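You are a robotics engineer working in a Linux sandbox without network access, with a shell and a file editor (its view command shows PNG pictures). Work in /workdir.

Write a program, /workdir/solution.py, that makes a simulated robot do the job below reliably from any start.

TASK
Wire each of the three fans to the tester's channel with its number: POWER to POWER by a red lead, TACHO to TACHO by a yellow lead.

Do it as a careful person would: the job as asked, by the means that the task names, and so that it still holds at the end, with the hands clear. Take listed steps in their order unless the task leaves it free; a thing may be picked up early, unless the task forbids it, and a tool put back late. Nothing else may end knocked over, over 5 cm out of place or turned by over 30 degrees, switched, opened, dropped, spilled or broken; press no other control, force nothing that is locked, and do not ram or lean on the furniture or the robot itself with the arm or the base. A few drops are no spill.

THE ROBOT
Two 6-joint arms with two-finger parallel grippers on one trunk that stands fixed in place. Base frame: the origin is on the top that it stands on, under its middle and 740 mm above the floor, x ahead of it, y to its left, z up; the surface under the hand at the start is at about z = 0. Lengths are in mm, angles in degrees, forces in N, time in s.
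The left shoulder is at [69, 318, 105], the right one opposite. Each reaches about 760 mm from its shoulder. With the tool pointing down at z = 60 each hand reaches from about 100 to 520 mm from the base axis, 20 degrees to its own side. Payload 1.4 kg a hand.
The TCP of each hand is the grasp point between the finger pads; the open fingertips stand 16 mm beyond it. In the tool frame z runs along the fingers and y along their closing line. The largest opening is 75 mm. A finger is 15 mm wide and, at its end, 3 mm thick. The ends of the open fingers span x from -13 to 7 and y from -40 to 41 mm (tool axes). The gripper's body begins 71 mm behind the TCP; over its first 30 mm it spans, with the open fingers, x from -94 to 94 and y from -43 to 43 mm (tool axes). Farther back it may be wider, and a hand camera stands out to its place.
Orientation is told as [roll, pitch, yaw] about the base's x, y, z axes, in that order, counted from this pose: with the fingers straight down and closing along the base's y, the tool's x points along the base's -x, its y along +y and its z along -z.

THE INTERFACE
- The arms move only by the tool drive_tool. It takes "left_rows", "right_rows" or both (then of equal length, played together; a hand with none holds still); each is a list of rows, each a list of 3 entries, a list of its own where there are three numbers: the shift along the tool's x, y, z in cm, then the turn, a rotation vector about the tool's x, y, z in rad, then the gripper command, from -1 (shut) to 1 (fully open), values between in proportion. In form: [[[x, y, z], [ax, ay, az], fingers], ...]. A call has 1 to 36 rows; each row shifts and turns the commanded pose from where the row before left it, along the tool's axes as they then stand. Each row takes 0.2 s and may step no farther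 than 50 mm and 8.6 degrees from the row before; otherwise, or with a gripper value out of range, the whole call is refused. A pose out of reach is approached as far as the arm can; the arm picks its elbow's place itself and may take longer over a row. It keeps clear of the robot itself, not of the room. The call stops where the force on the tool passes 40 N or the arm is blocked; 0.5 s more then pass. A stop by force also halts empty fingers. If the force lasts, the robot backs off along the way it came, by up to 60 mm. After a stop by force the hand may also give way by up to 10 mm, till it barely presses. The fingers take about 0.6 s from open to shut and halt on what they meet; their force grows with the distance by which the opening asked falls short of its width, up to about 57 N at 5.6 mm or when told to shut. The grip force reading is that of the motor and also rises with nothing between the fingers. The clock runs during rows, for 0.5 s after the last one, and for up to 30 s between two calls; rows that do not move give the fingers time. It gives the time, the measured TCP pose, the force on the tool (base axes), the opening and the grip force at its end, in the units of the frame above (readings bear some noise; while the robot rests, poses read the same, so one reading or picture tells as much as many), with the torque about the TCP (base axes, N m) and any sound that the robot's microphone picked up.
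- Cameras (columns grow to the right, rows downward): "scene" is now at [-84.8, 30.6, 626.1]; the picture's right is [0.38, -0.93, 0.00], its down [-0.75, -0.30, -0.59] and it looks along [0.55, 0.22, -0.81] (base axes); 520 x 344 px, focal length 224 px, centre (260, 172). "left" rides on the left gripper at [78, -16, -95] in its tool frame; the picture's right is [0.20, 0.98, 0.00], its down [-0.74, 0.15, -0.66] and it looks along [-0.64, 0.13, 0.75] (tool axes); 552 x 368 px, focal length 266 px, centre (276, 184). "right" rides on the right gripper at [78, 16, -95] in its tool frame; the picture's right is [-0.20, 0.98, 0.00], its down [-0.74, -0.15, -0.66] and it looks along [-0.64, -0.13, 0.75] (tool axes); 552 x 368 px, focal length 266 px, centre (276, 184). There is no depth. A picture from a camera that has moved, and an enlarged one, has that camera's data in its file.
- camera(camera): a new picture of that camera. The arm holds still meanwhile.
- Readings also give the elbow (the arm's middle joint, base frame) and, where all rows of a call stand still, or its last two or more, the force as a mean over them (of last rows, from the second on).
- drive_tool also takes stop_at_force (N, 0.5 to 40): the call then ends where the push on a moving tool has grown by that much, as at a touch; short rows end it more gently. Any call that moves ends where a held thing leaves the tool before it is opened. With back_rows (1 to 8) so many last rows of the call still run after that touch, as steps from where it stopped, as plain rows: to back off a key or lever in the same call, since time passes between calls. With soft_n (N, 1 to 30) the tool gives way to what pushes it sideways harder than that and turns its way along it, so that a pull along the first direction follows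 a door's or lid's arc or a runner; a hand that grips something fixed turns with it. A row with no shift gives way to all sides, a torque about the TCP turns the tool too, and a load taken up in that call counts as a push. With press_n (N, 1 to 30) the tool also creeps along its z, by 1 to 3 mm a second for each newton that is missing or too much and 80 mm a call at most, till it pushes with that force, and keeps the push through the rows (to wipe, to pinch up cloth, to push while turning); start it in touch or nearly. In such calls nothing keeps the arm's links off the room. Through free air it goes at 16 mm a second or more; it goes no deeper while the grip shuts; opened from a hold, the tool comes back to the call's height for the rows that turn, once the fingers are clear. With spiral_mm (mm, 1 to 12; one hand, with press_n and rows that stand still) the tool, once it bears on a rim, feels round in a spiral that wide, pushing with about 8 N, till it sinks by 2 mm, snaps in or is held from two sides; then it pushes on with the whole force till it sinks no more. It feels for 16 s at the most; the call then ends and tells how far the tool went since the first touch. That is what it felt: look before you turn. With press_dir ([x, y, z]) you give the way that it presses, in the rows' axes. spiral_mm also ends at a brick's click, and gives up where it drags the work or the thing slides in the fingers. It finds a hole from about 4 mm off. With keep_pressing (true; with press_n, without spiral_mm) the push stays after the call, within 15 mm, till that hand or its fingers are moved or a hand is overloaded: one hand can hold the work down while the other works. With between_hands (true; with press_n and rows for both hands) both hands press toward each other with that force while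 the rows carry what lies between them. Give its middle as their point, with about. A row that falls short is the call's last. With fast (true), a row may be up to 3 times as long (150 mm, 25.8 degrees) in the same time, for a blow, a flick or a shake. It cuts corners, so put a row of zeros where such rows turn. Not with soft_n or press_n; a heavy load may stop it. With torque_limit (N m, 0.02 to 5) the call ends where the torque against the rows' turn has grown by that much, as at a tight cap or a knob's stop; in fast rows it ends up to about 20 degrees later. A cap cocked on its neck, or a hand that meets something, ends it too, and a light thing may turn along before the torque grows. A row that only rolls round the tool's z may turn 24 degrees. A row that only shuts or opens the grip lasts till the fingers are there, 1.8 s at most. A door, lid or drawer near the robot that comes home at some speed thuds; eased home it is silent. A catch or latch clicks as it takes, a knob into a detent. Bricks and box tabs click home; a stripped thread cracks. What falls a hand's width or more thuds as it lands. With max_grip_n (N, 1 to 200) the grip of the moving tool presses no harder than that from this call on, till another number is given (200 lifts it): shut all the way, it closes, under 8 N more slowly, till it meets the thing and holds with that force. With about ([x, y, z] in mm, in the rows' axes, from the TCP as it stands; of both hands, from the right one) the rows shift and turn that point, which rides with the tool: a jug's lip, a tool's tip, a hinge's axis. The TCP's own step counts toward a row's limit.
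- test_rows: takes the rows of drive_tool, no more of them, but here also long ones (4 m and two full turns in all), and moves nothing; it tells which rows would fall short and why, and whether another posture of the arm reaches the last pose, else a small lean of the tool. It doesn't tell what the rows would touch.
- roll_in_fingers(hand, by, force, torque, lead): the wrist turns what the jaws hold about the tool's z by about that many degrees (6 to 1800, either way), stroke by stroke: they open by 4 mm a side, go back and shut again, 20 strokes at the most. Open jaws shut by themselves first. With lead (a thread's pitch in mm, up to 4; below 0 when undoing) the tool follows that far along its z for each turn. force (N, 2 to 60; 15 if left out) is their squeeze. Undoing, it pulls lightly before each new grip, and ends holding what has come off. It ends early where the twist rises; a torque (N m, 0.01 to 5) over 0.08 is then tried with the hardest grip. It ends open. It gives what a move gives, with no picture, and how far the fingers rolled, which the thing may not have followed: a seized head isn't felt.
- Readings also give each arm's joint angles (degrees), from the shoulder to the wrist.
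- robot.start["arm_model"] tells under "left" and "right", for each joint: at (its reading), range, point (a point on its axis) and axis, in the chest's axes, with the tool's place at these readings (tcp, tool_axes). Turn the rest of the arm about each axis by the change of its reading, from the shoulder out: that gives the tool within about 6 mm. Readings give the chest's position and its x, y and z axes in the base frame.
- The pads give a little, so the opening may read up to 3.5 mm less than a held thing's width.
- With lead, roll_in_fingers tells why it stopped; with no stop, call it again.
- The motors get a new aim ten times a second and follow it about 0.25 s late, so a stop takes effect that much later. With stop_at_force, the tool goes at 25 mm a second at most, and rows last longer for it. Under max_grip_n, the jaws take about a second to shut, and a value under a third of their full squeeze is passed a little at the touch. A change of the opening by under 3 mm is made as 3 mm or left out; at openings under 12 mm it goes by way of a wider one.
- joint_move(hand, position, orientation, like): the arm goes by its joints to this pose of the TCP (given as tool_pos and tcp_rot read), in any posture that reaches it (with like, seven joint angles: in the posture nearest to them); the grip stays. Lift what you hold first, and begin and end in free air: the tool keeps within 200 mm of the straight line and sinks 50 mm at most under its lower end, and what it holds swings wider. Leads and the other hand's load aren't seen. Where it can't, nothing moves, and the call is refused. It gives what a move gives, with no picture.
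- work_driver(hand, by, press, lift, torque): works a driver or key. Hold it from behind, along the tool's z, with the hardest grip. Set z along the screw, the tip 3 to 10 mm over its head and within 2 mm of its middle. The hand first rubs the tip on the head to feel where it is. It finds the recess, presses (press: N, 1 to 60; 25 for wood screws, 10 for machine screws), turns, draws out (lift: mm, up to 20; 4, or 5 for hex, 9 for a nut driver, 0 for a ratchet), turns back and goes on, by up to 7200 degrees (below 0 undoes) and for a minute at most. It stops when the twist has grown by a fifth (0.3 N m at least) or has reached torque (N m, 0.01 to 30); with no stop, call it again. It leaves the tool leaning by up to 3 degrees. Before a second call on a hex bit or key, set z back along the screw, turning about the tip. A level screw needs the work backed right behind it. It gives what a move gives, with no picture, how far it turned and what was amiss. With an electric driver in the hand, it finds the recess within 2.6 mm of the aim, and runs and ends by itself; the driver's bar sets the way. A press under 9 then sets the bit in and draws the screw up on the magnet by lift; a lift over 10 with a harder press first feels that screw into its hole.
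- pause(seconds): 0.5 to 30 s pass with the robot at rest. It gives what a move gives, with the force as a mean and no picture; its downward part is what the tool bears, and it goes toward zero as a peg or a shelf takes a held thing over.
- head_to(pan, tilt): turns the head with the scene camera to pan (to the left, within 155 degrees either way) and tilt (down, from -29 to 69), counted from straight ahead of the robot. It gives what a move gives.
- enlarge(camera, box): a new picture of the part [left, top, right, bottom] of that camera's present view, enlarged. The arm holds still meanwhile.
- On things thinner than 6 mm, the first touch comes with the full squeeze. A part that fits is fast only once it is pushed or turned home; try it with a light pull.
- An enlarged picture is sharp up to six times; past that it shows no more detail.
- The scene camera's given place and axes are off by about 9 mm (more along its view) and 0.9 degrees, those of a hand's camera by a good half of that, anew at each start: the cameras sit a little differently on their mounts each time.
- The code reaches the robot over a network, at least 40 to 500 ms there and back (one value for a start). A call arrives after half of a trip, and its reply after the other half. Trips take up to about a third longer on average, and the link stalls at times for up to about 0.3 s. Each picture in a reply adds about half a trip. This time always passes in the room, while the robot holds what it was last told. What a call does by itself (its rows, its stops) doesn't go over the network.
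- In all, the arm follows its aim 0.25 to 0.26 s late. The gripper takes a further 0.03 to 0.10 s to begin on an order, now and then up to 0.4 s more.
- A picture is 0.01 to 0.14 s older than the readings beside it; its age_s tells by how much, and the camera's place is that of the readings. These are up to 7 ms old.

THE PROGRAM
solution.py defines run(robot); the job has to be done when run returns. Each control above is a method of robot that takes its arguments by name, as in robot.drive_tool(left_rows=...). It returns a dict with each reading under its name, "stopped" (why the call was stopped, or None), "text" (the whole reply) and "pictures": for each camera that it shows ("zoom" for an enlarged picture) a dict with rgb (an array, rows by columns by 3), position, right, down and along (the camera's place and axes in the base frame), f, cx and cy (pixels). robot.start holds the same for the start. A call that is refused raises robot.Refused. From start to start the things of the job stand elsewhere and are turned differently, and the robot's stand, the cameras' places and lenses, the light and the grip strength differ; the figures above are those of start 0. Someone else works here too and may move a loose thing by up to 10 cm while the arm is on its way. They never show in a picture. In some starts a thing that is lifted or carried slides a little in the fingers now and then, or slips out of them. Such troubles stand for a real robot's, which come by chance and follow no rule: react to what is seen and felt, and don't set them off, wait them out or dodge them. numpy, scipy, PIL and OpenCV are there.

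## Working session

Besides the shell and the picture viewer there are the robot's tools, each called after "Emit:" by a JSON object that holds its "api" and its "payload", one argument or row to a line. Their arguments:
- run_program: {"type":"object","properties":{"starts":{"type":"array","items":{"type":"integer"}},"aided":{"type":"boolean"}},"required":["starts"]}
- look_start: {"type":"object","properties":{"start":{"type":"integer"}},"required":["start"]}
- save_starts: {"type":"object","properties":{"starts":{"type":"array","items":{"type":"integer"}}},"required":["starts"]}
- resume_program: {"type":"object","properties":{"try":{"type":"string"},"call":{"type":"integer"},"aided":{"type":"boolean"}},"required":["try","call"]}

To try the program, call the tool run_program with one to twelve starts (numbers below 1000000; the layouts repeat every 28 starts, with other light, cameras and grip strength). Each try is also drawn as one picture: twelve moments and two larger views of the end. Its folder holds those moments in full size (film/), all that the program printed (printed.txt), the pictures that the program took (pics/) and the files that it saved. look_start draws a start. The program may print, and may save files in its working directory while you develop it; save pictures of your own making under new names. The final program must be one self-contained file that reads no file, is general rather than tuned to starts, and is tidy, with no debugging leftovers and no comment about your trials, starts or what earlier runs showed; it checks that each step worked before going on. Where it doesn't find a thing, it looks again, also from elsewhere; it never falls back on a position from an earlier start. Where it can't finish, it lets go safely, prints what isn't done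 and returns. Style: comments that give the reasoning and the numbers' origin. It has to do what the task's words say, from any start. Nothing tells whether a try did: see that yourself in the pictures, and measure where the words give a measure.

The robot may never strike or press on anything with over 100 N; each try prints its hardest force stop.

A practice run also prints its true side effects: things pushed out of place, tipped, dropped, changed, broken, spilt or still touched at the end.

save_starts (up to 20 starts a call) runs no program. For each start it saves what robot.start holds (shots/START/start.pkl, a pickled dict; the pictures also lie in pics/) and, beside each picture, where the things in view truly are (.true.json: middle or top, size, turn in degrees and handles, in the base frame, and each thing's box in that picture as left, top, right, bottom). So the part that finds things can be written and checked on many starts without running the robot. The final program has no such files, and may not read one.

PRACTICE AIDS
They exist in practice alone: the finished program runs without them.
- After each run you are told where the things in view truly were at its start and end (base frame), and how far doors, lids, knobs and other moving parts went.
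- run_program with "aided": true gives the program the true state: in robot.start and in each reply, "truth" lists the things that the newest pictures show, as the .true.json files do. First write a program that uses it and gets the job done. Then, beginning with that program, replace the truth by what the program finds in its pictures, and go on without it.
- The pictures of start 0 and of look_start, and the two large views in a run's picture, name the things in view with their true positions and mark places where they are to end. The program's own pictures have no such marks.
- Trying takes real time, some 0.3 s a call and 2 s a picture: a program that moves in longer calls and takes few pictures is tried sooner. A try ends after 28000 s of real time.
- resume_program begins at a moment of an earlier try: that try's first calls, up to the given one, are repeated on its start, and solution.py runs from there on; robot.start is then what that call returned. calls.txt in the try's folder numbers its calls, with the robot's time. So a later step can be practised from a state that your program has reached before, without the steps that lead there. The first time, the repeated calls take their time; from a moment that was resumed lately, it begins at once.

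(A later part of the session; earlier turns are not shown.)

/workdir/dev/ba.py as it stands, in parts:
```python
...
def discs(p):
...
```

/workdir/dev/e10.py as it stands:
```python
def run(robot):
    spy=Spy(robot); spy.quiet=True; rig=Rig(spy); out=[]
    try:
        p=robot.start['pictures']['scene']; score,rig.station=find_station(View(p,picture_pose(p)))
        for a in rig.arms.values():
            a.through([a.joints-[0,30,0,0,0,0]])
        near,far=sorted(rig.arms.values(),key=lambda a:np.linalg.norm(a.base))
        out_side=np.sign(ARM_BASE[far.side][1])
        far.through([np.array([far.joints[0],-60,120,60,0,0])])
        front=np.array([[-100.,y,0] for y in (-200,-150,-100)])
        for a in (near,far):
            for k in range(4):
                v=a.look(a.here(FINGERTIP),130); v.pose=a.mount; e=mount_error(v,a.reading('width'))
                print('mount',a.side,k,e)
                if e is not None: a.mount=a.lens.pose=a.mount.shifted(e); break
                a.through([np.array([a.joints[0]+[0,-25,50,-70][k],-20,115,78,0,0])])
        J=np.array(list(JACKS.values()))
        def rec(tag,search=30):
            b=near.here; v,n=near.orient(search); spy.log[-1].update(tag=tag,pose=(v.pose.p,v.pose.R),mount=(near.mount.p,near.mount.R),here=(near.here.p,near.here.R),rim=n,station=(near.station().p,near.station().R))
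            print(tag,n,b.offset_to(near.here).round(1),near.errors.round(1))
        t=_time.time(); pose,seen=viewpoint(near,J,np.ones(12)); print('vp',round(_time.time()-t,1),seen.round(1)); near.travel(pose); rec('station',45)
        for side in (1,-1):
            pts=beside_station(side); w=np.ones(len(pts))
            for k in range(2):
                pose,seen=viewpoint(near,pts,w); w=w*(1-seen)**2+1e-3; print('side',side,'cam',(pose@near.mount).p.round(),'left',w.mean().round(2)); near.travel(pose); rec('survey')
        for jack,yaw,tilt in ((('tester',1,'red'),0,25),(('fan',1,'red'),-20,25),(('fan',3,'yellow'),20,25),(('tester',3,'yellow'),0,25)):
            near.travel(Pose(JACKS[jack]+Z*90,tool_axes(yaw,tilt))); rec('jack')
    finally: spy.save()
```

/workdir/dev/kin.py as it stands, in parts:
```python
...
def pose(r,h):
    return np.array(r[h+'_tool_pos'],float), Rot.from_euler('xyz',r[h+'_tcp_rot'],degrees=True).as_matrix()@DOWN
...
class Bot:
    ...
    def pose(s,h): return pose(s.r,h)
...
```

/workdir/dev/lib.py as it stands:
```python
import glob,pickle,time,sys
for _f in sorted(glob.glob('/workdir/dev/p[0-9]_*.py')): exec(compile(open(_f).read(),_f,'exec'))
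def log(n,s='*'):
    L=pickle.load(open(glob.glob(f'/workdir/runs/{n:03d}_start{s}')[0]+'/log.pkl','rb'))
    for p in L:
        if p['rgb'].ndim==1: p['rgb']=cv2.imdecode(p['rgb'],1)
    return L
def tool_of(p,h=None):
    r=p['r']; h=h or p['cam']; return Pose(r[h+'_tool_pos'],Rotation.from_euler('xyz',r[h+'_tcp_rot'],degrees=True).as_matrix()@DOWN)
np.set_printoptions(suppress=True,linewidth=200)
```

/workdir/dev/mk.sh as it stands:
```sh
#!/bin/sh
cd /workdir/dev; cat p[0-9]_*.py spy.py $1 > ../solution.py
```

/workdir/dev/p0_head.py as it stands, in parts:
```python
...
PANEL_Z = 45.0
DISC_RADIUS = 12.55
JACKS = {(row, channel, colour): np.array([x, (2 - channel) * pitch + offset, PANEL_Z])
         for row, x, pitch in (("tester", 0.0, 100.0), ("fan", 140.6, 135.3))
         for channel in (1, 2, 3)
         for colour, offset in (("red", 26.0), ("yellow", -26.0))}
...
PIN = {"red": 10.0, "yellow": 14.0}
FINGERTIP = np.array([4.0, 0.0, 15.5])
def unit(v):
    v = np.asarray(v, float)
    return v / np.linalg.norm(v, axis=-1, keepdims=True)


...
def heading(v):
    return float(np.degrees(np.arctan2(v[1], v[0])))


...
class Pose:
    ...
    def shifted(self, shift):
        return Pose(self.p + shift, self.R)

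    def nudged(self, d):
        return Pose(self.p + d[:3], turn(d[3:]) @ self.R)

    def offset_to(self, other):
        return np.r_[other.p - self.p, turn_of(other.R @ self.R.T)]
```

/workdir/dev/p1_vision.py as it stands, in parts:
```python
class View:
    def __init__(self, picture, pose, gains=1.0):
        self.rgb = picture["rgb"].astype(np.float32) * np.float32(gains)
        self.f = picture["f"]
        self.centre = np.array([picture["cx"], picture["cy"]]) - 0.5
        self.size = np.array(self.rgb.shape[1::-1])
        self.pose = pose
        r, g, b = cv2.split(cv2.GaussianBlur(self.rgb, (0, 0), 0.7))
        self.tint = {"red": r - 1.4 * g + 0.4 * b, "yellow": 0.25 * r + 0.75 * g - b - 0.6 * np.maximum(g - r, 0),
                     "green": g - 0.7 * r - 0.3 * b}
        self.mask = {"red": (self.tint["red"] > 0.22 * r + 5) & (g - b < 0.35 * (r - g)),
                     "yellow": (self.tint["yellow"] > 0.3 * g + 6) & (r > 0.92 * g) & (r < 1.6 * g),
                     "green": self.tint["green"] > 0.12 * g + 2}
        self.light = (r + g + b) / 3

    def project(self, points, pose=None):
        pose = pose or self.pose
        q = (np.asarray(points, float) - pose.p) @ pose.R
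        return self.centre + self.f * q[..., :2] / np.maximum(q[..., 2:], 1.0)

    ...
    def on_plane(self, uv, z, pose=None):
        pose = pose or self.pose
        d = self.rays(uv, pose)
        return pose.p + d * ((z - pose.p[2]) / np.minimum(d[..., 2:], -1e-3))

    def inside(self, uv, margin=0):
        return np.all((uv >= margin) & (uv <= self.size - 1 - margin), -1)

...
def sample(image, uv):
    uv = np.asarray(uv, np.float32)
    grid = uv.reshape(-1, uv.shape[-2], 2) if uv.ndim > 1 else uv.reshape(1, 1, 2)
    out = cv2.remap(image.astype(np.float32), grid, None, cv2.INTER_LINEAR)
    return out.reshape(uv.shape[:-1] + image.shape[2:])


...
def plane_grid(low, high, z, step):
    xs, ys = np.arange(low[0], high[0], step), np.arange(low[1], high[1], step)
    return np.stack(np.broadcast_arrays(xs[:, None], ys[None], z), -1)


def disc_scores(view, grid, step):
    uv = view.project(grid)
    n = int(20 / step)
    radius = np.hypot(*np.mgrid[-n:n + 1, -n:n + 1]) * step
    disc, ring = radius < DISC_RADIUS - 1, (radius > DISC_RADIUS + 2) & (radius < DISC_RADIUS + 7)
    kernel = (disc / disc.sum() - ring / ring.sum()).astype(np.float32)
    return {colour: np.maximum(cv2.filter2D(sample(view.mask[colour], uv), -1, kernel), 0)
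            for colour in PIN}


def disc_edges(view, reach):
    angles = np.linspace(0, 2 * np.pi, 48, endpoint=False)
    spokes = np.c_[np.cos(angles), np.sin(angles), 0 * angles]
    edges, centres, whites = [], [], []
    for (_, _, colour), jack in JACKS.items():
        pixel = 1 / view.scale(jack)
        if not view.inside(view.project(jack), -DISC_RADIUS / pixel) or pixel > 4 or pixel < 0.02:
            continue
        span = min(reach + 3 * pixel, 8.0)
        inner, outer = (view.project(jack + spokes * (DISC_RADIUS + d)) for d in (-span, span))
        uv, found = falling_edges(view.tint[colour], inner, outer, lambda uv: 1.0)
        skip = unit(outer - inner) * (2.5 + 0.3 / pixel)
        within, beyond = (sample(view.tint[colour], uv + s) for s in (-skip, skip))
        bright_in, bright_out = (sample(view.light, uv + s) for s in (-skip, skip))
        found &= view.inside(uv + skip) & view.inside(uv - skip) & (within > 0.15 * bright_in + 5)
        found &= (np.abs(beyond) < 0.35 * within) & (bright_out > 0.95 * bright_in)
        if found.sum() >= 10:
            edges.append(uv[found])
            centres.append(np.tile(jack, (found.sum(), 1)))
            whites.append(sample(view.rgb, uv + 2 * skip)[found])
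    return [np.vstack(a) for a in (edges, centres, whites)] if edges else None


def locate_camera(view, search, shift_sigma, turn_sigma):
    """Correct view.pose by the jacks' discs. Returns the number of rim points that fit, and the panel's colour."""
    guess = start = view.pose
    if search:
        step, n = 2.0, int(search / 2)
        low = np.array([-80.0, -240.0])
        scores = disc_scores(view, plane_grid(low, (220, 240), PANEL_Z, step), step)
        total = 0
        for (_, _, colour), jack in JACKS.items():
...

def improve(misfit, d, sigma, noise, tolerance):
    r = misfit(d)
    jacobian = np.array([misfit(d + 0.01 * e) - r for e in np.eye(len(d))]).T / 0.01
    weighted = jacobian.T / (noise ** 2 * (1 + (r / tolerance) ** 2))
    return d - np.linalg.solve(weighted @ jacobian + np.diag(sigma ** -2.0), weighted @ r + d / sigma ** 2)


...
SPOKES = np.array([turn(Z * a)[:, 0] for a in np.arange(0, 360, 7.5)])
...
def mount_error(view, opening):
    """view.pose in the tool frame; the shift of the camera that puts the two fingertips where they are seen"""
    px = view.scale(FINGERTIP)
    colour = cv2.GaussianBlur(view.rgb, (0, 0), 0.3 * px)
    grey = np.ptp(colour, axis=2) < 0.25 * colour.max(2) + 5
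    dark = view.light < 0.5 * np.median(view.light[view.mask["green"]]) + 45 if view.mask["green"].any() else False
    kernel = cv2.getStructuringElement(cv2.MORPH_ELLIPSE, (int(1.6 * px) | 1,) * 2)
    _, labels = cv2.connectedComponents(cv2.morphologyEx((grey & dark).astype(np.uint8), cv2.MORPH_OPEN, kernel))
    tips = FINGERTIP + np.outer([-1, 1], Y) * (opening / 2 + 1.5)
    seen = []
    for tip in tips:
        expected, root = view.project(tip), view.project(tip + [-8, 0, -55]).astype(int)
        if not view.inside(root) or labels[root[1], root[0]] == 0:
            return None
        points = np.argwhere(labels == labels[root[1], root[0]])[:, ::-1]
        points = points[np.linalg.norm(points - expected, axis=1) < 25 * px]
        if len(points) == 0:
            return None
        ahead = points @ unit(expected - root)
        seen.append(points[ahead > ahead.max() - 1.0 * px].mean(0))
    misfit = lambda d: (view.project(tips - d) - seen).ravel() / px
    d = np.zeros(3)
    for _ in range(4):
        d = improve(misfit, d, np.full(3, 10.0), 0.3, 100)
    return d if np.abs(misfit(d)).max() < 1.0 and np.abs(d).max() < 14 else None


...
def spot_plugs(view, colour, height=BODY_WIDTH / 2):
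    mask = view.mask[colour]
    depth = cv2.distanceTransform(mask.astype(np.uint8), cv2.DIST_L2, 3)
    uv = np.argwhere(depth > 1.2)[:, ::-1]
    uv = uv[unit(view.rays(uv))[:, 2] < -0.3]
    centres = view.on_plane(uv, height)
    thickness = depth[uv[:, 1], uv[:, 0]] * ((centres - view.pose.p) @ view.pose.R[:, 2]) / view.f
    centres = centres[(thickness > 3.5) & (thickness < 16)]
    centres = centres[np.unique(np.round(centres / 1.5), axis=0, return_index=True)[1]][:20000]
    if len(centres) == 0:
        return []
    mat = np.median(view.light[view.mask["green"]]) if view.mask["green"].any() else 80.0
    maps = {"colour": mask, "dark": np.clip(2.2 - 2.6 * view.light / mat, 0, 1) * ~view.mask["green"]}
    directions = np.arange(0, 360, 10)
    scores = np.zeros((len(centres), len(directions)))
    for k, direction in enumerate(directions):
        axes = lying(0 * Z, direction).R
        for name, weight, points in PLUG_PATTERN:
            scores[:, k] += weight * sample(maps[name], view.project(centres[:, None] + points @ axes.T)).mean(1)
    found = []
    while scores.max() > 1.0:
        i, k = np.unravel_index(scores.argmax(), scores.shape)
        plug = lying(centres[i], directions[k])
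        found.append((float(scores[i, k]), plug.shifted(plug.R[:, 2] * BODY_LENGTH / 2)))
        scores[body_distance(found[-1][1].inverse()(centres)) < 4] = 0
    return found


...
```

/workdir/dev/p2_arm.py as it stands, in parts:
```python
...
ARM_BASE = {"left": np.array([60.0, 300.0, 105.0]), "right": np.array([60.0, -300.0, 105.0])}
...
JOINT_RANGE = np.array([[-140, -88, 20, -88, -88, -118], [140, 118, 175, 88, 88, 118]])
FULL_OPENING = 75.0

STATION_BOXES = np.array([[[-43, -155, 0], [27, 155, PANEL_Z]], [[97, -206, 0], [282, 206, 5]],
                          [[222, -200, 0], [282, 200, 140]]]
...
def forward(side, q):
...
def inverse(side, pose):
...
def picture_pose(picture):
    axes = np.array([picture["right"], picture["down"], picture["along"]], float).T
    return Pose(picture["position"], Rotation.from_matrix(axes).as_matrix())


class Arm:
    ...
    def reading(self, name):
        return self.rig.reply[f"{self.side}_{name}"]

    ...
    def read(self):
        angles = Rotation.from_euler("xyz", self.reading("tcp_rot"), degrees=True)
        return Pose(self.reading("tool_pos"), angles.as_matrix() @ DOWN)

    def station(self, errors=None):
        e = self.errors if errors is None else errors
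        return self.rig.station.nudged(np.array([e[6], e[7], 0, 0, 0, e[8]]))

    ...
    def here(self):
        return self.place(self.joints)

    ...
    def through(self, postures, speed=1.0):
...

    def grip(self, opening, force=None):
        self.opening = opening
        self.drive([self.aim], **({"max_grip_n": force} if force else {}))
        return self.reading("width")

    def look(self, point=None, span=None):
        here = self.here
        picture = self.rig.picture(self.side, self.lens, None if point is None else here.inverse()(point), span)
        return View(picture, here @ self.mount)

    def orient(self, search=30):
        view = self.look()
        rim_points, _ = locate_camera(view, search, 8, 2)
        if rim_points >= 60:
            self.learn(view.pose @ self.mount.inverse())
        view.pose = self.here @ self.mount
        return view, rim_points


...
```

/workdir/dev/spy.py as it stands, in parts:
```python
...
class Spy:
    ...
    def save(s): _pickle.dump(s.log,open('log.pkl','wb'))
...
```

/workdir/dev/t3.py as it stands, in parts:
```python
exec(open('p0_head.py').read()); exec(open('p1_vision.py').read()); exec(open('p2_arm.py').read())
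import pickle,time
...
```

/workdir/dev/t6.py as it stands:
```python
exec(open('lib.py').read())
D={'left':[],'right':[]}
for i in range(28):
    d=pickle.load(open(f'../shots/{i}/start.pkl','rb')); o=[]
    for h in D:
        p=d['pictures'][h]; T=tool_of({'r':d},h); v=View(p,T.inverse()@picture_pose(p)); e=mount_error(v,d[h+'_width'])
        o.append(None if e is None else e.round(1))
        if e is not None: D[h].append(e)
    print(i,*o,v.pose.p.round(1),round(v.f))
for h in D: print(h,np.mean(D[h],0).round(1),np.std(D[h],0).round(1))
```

View /workdir/view/a.png

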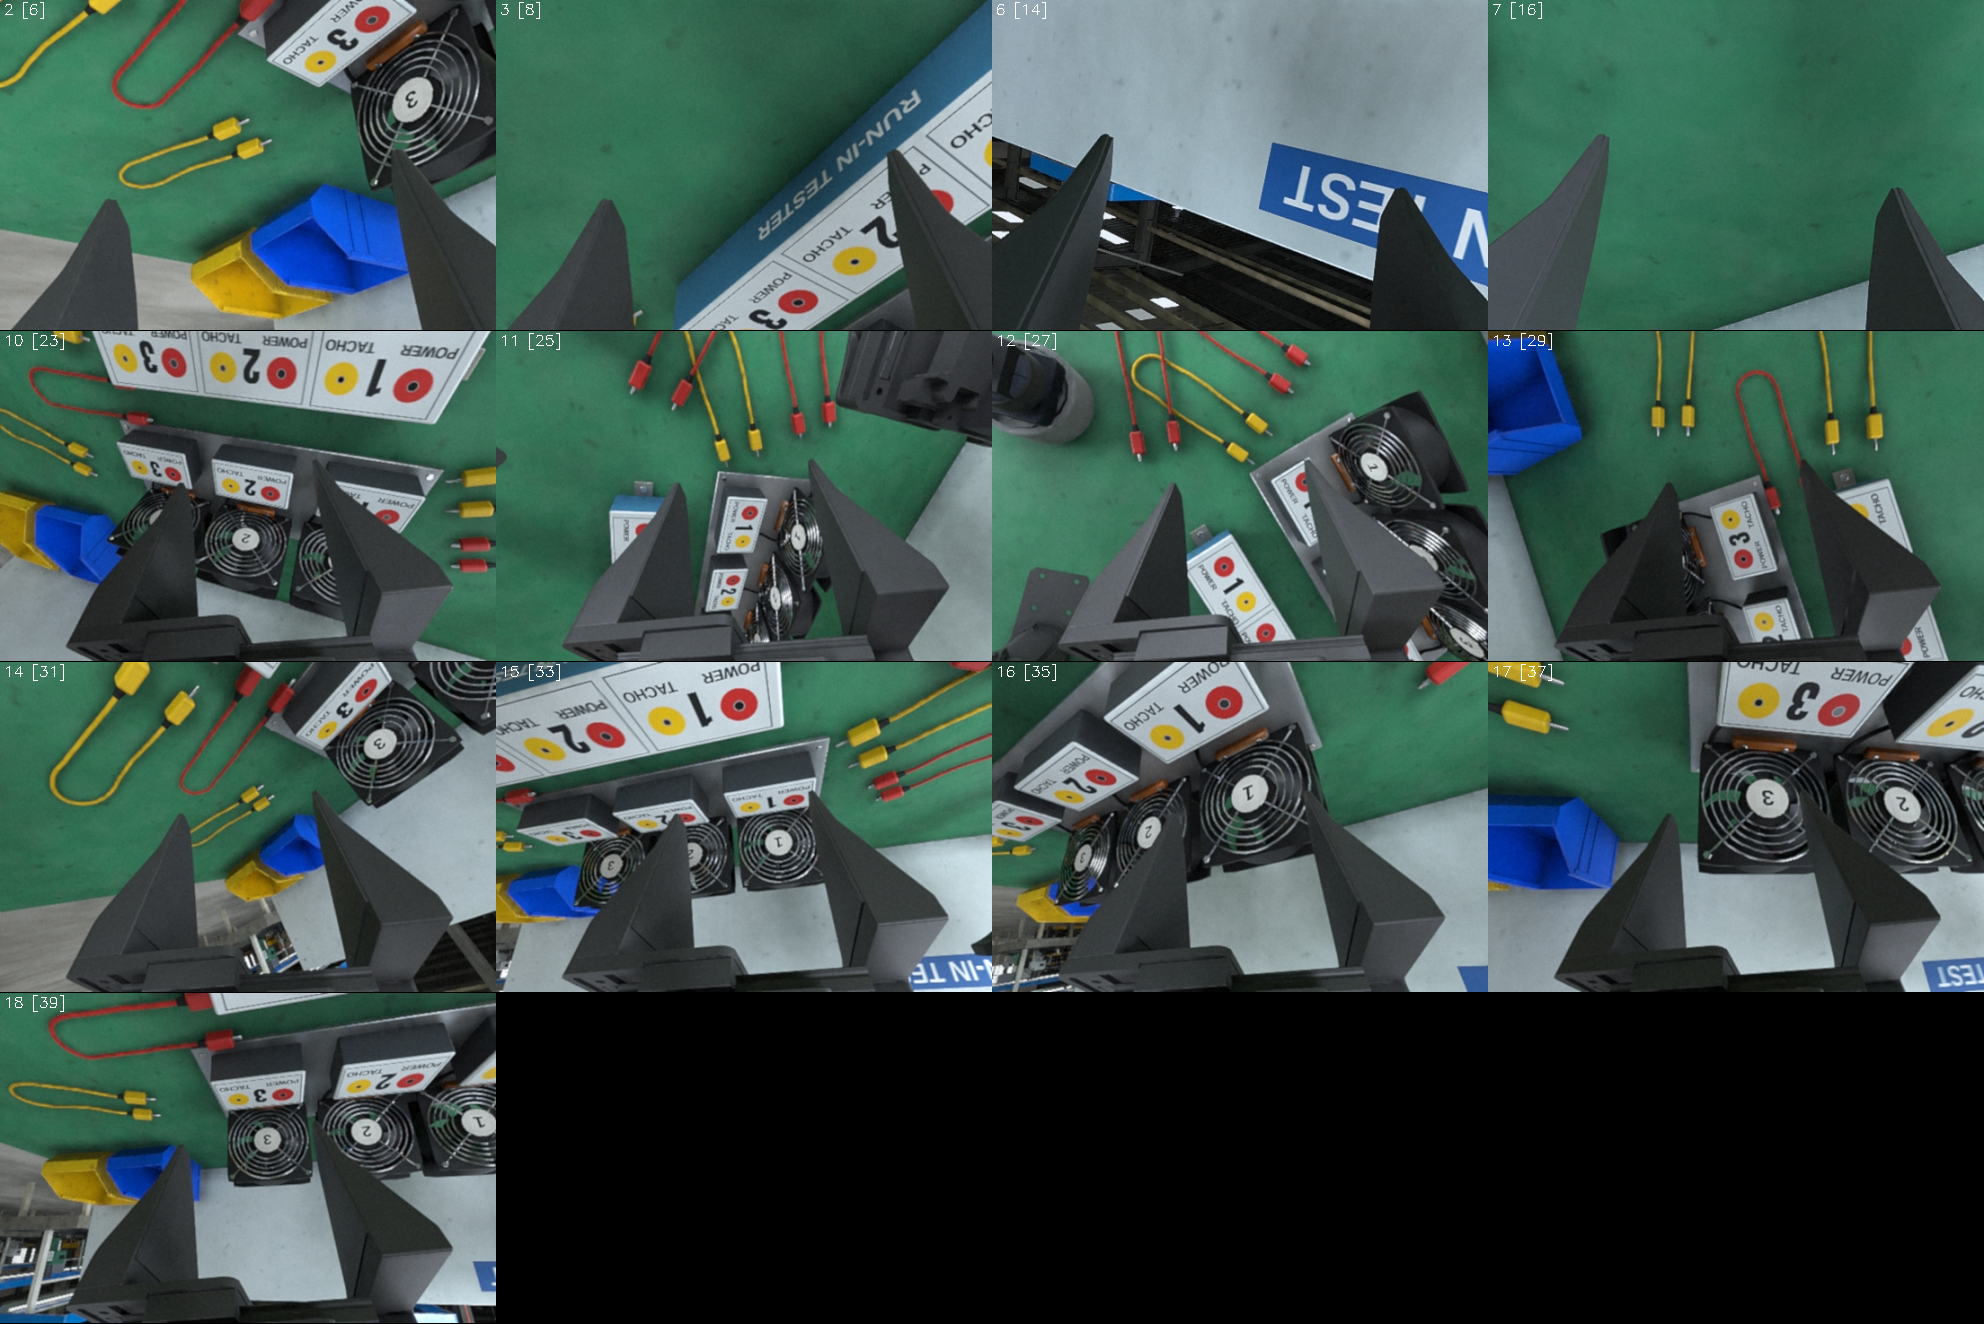

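```bash
cd /workdir/dev; python - <<'E'
s=open('p1_vision.py').read()
a=s.index('def disc_scores'); b=s.index('def disc_edges')
s=s[:a]+'''def disc_scores(view, grid, step):
    uv = view.project(grid)
    n = int(20 / step)
    radius = np.hypot(*np.mgrid[-n:n + 1, -n:n + 1]) * step
    disc, ring = radius < DISC_RADIUS - 1, (radius > DISC_RADIUS + 2) & (radius < DISC_RADIUS + 7)
    mean = lambda image, shape: cv2.filter2D(sample(image, uv), -1, (shape / shape.sum()).astype(np.float32))
    mat = mean(view.mask["green"], ring)
    return {colour: np.maximum(mean(view.mask[colour], disc) - mean(view.mask[colour], ring) - mat, 0)
            for colour in PIN}


'''+s[b:]
a=s.index('def locate_camera'); b=s.index('def improve')
s=s[:a]+'''def disc_middles(view, search):
    step, n = 2.0, int(search / 2)
    grid = plane_grid((-80, -240), (220, 240), PANEL_Z, step)
    scores = disc_scores(view, grid, step)
    pairs = []
    for (_, _, colour), jack in JACKS.items():
        i, j = np.round((jack - grid[0, 0])[:2] / step).astype(int)
        window = np.s_[i - n:i + n + 1, j - n:j + n + 1]
        score = scores[colour][window]
        if score.max() > 0.55:
            pairs.append((jack, view.project(grid[window][score > 0.95 * score.max()].mean(0))))
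    return pairs


def locate_camera(view, search):
    """Correct view.pose by the jacks' discs. Returns the number of rim points that fit."""
    guess, sigma = view.pose, np.array([8.0] * 3 + [2.0] * 3)
    starts = [np.zeros(6)]
    pairs = disc_middles(view, search)
    if pairs:
        jacks, middles = (np.array(a) for a in zip(*pairs))
        d = np.zeros(6)
        for tolerance in (30, 10, 5, 3, 3):
            d = improve(lambda d: (view.on_plane(middles, PANEL_Z, guess.nudged(d)) - jacks)[:, :2].ravel(),
                        d, sigma, 2.0, tolerance)
        starts.append(d)
    best = (0, guess)
    for d in starts:
        for reach in (6.0, 4.0, 2.0, 1.0):
            view.pose = guess.nudged(d)
            uv, centres = disc_edges(view, reach)
            if len(uv) == 0:
                break
            pixel = np.linalg.norm(centres - view.pose.p, axis=1) / view.f

            def misfit(d):
                radius = np.linalg.norm(view.on_plane(uv, PANEL_Z, guess.nudged(d)) - centres, axis=1)
                return (radius - DISC_RADIUS + 0.4 * pixel) / (0.05 + 0.4 * pixel)

            for tolerance in (8, 4, 2, 1.5):
                d = improve(misfit, d, sigma, 3.0, tolerance * reach)
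        else:
            best = max(best, (int((np.abs(misfit(d)) < 2.5).sum()), guess.nudged(d)), key=lambda c: c[0])
    view.pose = best[1]
    return best[0]


'''+s[b:]
s=s.replace("edges, centres, whites = [], [], []","edges, centres = [np.zeros((0, 2))], [np.zeros((0, 3))]").replace("            whites.append(sample(view.rgb, uv + 2 * skip)[found])\n","").replace("    return [np.vstack(a) for a in (edges, centres, whites)] if edges else None","    return np.vstack(edges), np.vstack(centres)")
s=s.replace('''    angles = np.linspace(0, 2 * np.pi, 48, endpoint=False)
    spokes = np.c_[np.cos(angles), np.sin(angles), 0 * angles]
''','').replace('jack + spokes','jack + SPOKES')
s=s.replace('''        expected, root = view.project(tip), view.project(tip + [-8, 0, -55]).astype(int)
        if not view.inside(root) or labels[root[1], root[0]] == 0:
            return None
        points = np.argwhere(labels == labels[root[1], root[0]])[:, ::-1]
''','''        expected, shank = view.project(tip), view.project(tip + np.outer(np.linspace(25, 55, 10), [-0.2, 0, -1]))
        columns, rows = np.clip(shank, 0, view.size - 1).astype(int).T
        label = np.bincount(labels[rows, columns], minlength=2)[1:].argmax() + 1
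        points = np.argwhere(labels == label)[:, ::-1]
''').replace("unit(expected - root)","unit(expected - shank[-1])")
s=s.replace('''    dark = view.light < 0.5 * np.median(view.light[view.mask["green"]]) + 45 if view.mask["green"].any() else False
''','''    dark = view.light < 0.5 * view.mat_light + 45
''').replace('''        self.light = (r + g + b) / 3
''','''        self.light = (r + g + b) / 3
        self.mat_light = np.median(self.light[self.mask["green"]]) if self.mask["green"].mean() > 0.02 else 80.0
''').replace('''    mat = np.median(view.light[view.mask["green"]]) if view.mask["green"].any() else 80.0
''','').replace("view.light / mat,","view.light / view.mat_light,")
open('p1_vision.py','w').write(s)
s=open('p2_arm.py').read()
s=s.replace("rim_points, _ = locate_camera(view, search, 8, 2)","rim_points = locate_camera(view, search)")
s=s.replace('''    def grip(self''','''    def fold(self, offset=0.0):
        """Park: drawn in over the base, and square to the station, so that neither hand nor elbow is near it."""
        bearing = heading(self.rig.station([100, 0, 0]) - ARM_BASE[self.side])
        now = inverse(self.side, self.aim)
        swing = min((bearing - 90, bearing + 90), key=lambda a: abs(a - now[0]) + 1000 * (abs(a) > 125))
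        raised = np.r_[now[0], np.minimum(now[1:3], [-35, 115]), now[3:]]
        self.through([np.r_[now[0], FOLDED], np.r_[np.clip(swing + offset, -130, 130), FOLDED]])

    def calibrate(self):
        for offset in (0, 25, -25, 50, -50):
            self.fold(offset)
            view = self.look(self.here(FINGERTIP), 150)
            view.pose = self.mount
            error = mount_error(view, self.reading("width"))
            if error is not None:
                self.mount = self.lens.pose = self.mount.shifted(error)
                return error

    def grip(self''').replace("FULL_OPENING = 75.0\n","FULL_OPENING = 75.0\nFOLDED = np.array([-35.0, 112.0, 84.0, 0.0, 0.0])\n").replace("        raised = np.r_[now[0], np.minimum(now[1:3], [-35, 115]), now[3:]]\n","")
open('p2_arm.py','w').write(s)
s=open('e10.py').read()
a=s.index("        out_side"); b=s.index("        J=np")
s=s[:a]+"        print([np.round(a.calibrate(),1) for a in (far,near)])\n"+s[b:]
s=s.replace("a.joints-[0,30,0,0,0,0]","a.joints-[0,15,0,0,0,0]").replace("print('side',side,'cam',(pose@near.mount).p.round(),'left',w.mean().round(2)); ","").replace("print('vp',round(_time.time()-t,1),seen.round(1)); ","")
s=s.replace("print(tag,n,b.offset_to(near.here).round(1),near.errors.round(1))","out.append(f'{tag[:3]} {n} {np.linalg.norm(b.offset_to(near.here).reshape(2,3),axis=1).round(1)}')").replace("finally: spy.save()","finally: spy.save(); print(*out); print(near.errors.round(1))")
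open('e10.py','w').write(s)
E
./mk.sh e10.py; cat > t8.py <<'E'
exec(open('lib.py').read())
for s in (4,8):
  L=log(14,s)
  for i,p in enumerate(L[2:10]):
    v=View(p,tool_of(p).inverse()@picture_pose(p)); print(s,i+2,p['cam'],mount_error(v,75))
print(forward('left',np.r_[0,FOLDED])[0].p,forward('left',np.r_[0,FOLDED])[1])
E
python t8.py; python t6.py | grep -c None
```

```text
4 2 left [-3.67933298 -0.81377489 -0.43751665]
4 3 left None
4 4 left None
4 5 left None
4 6 right None
4 7 right [ 4.68155946 -2.86056501 -3.86779676]
4 8 right [ 4.35471067 -3.46452012 -3.63889437]
4 9 right [ 4.5713603  -3.43408142 -3.91085043]
8 2 right None
8 3 right [ 3.88213537  1.08101917 -0.05164479]
8 4 right [ 3.77060685  1.36932445 -0.07549185]
8 5 right [ 4.12931236  1.39923046 -0.45015171]
8 6 left [-2.03197821 -4.62183755  1.1654683 ]
8 7 left [-2.17990368 -4.11183817  1.38857969]
8 8 left [-2.28543684 -4.12158772  0.46080078]
8 9 left [-2.26566989 -4.8353623   1.0588232 ]
[190.39650502 300.         193.27715872] [[-71.4241792  300.         321.25613969]
 [153.76529483 300.         434.81027123]
 [177.85733826 300.         364.84189663]]
9
```

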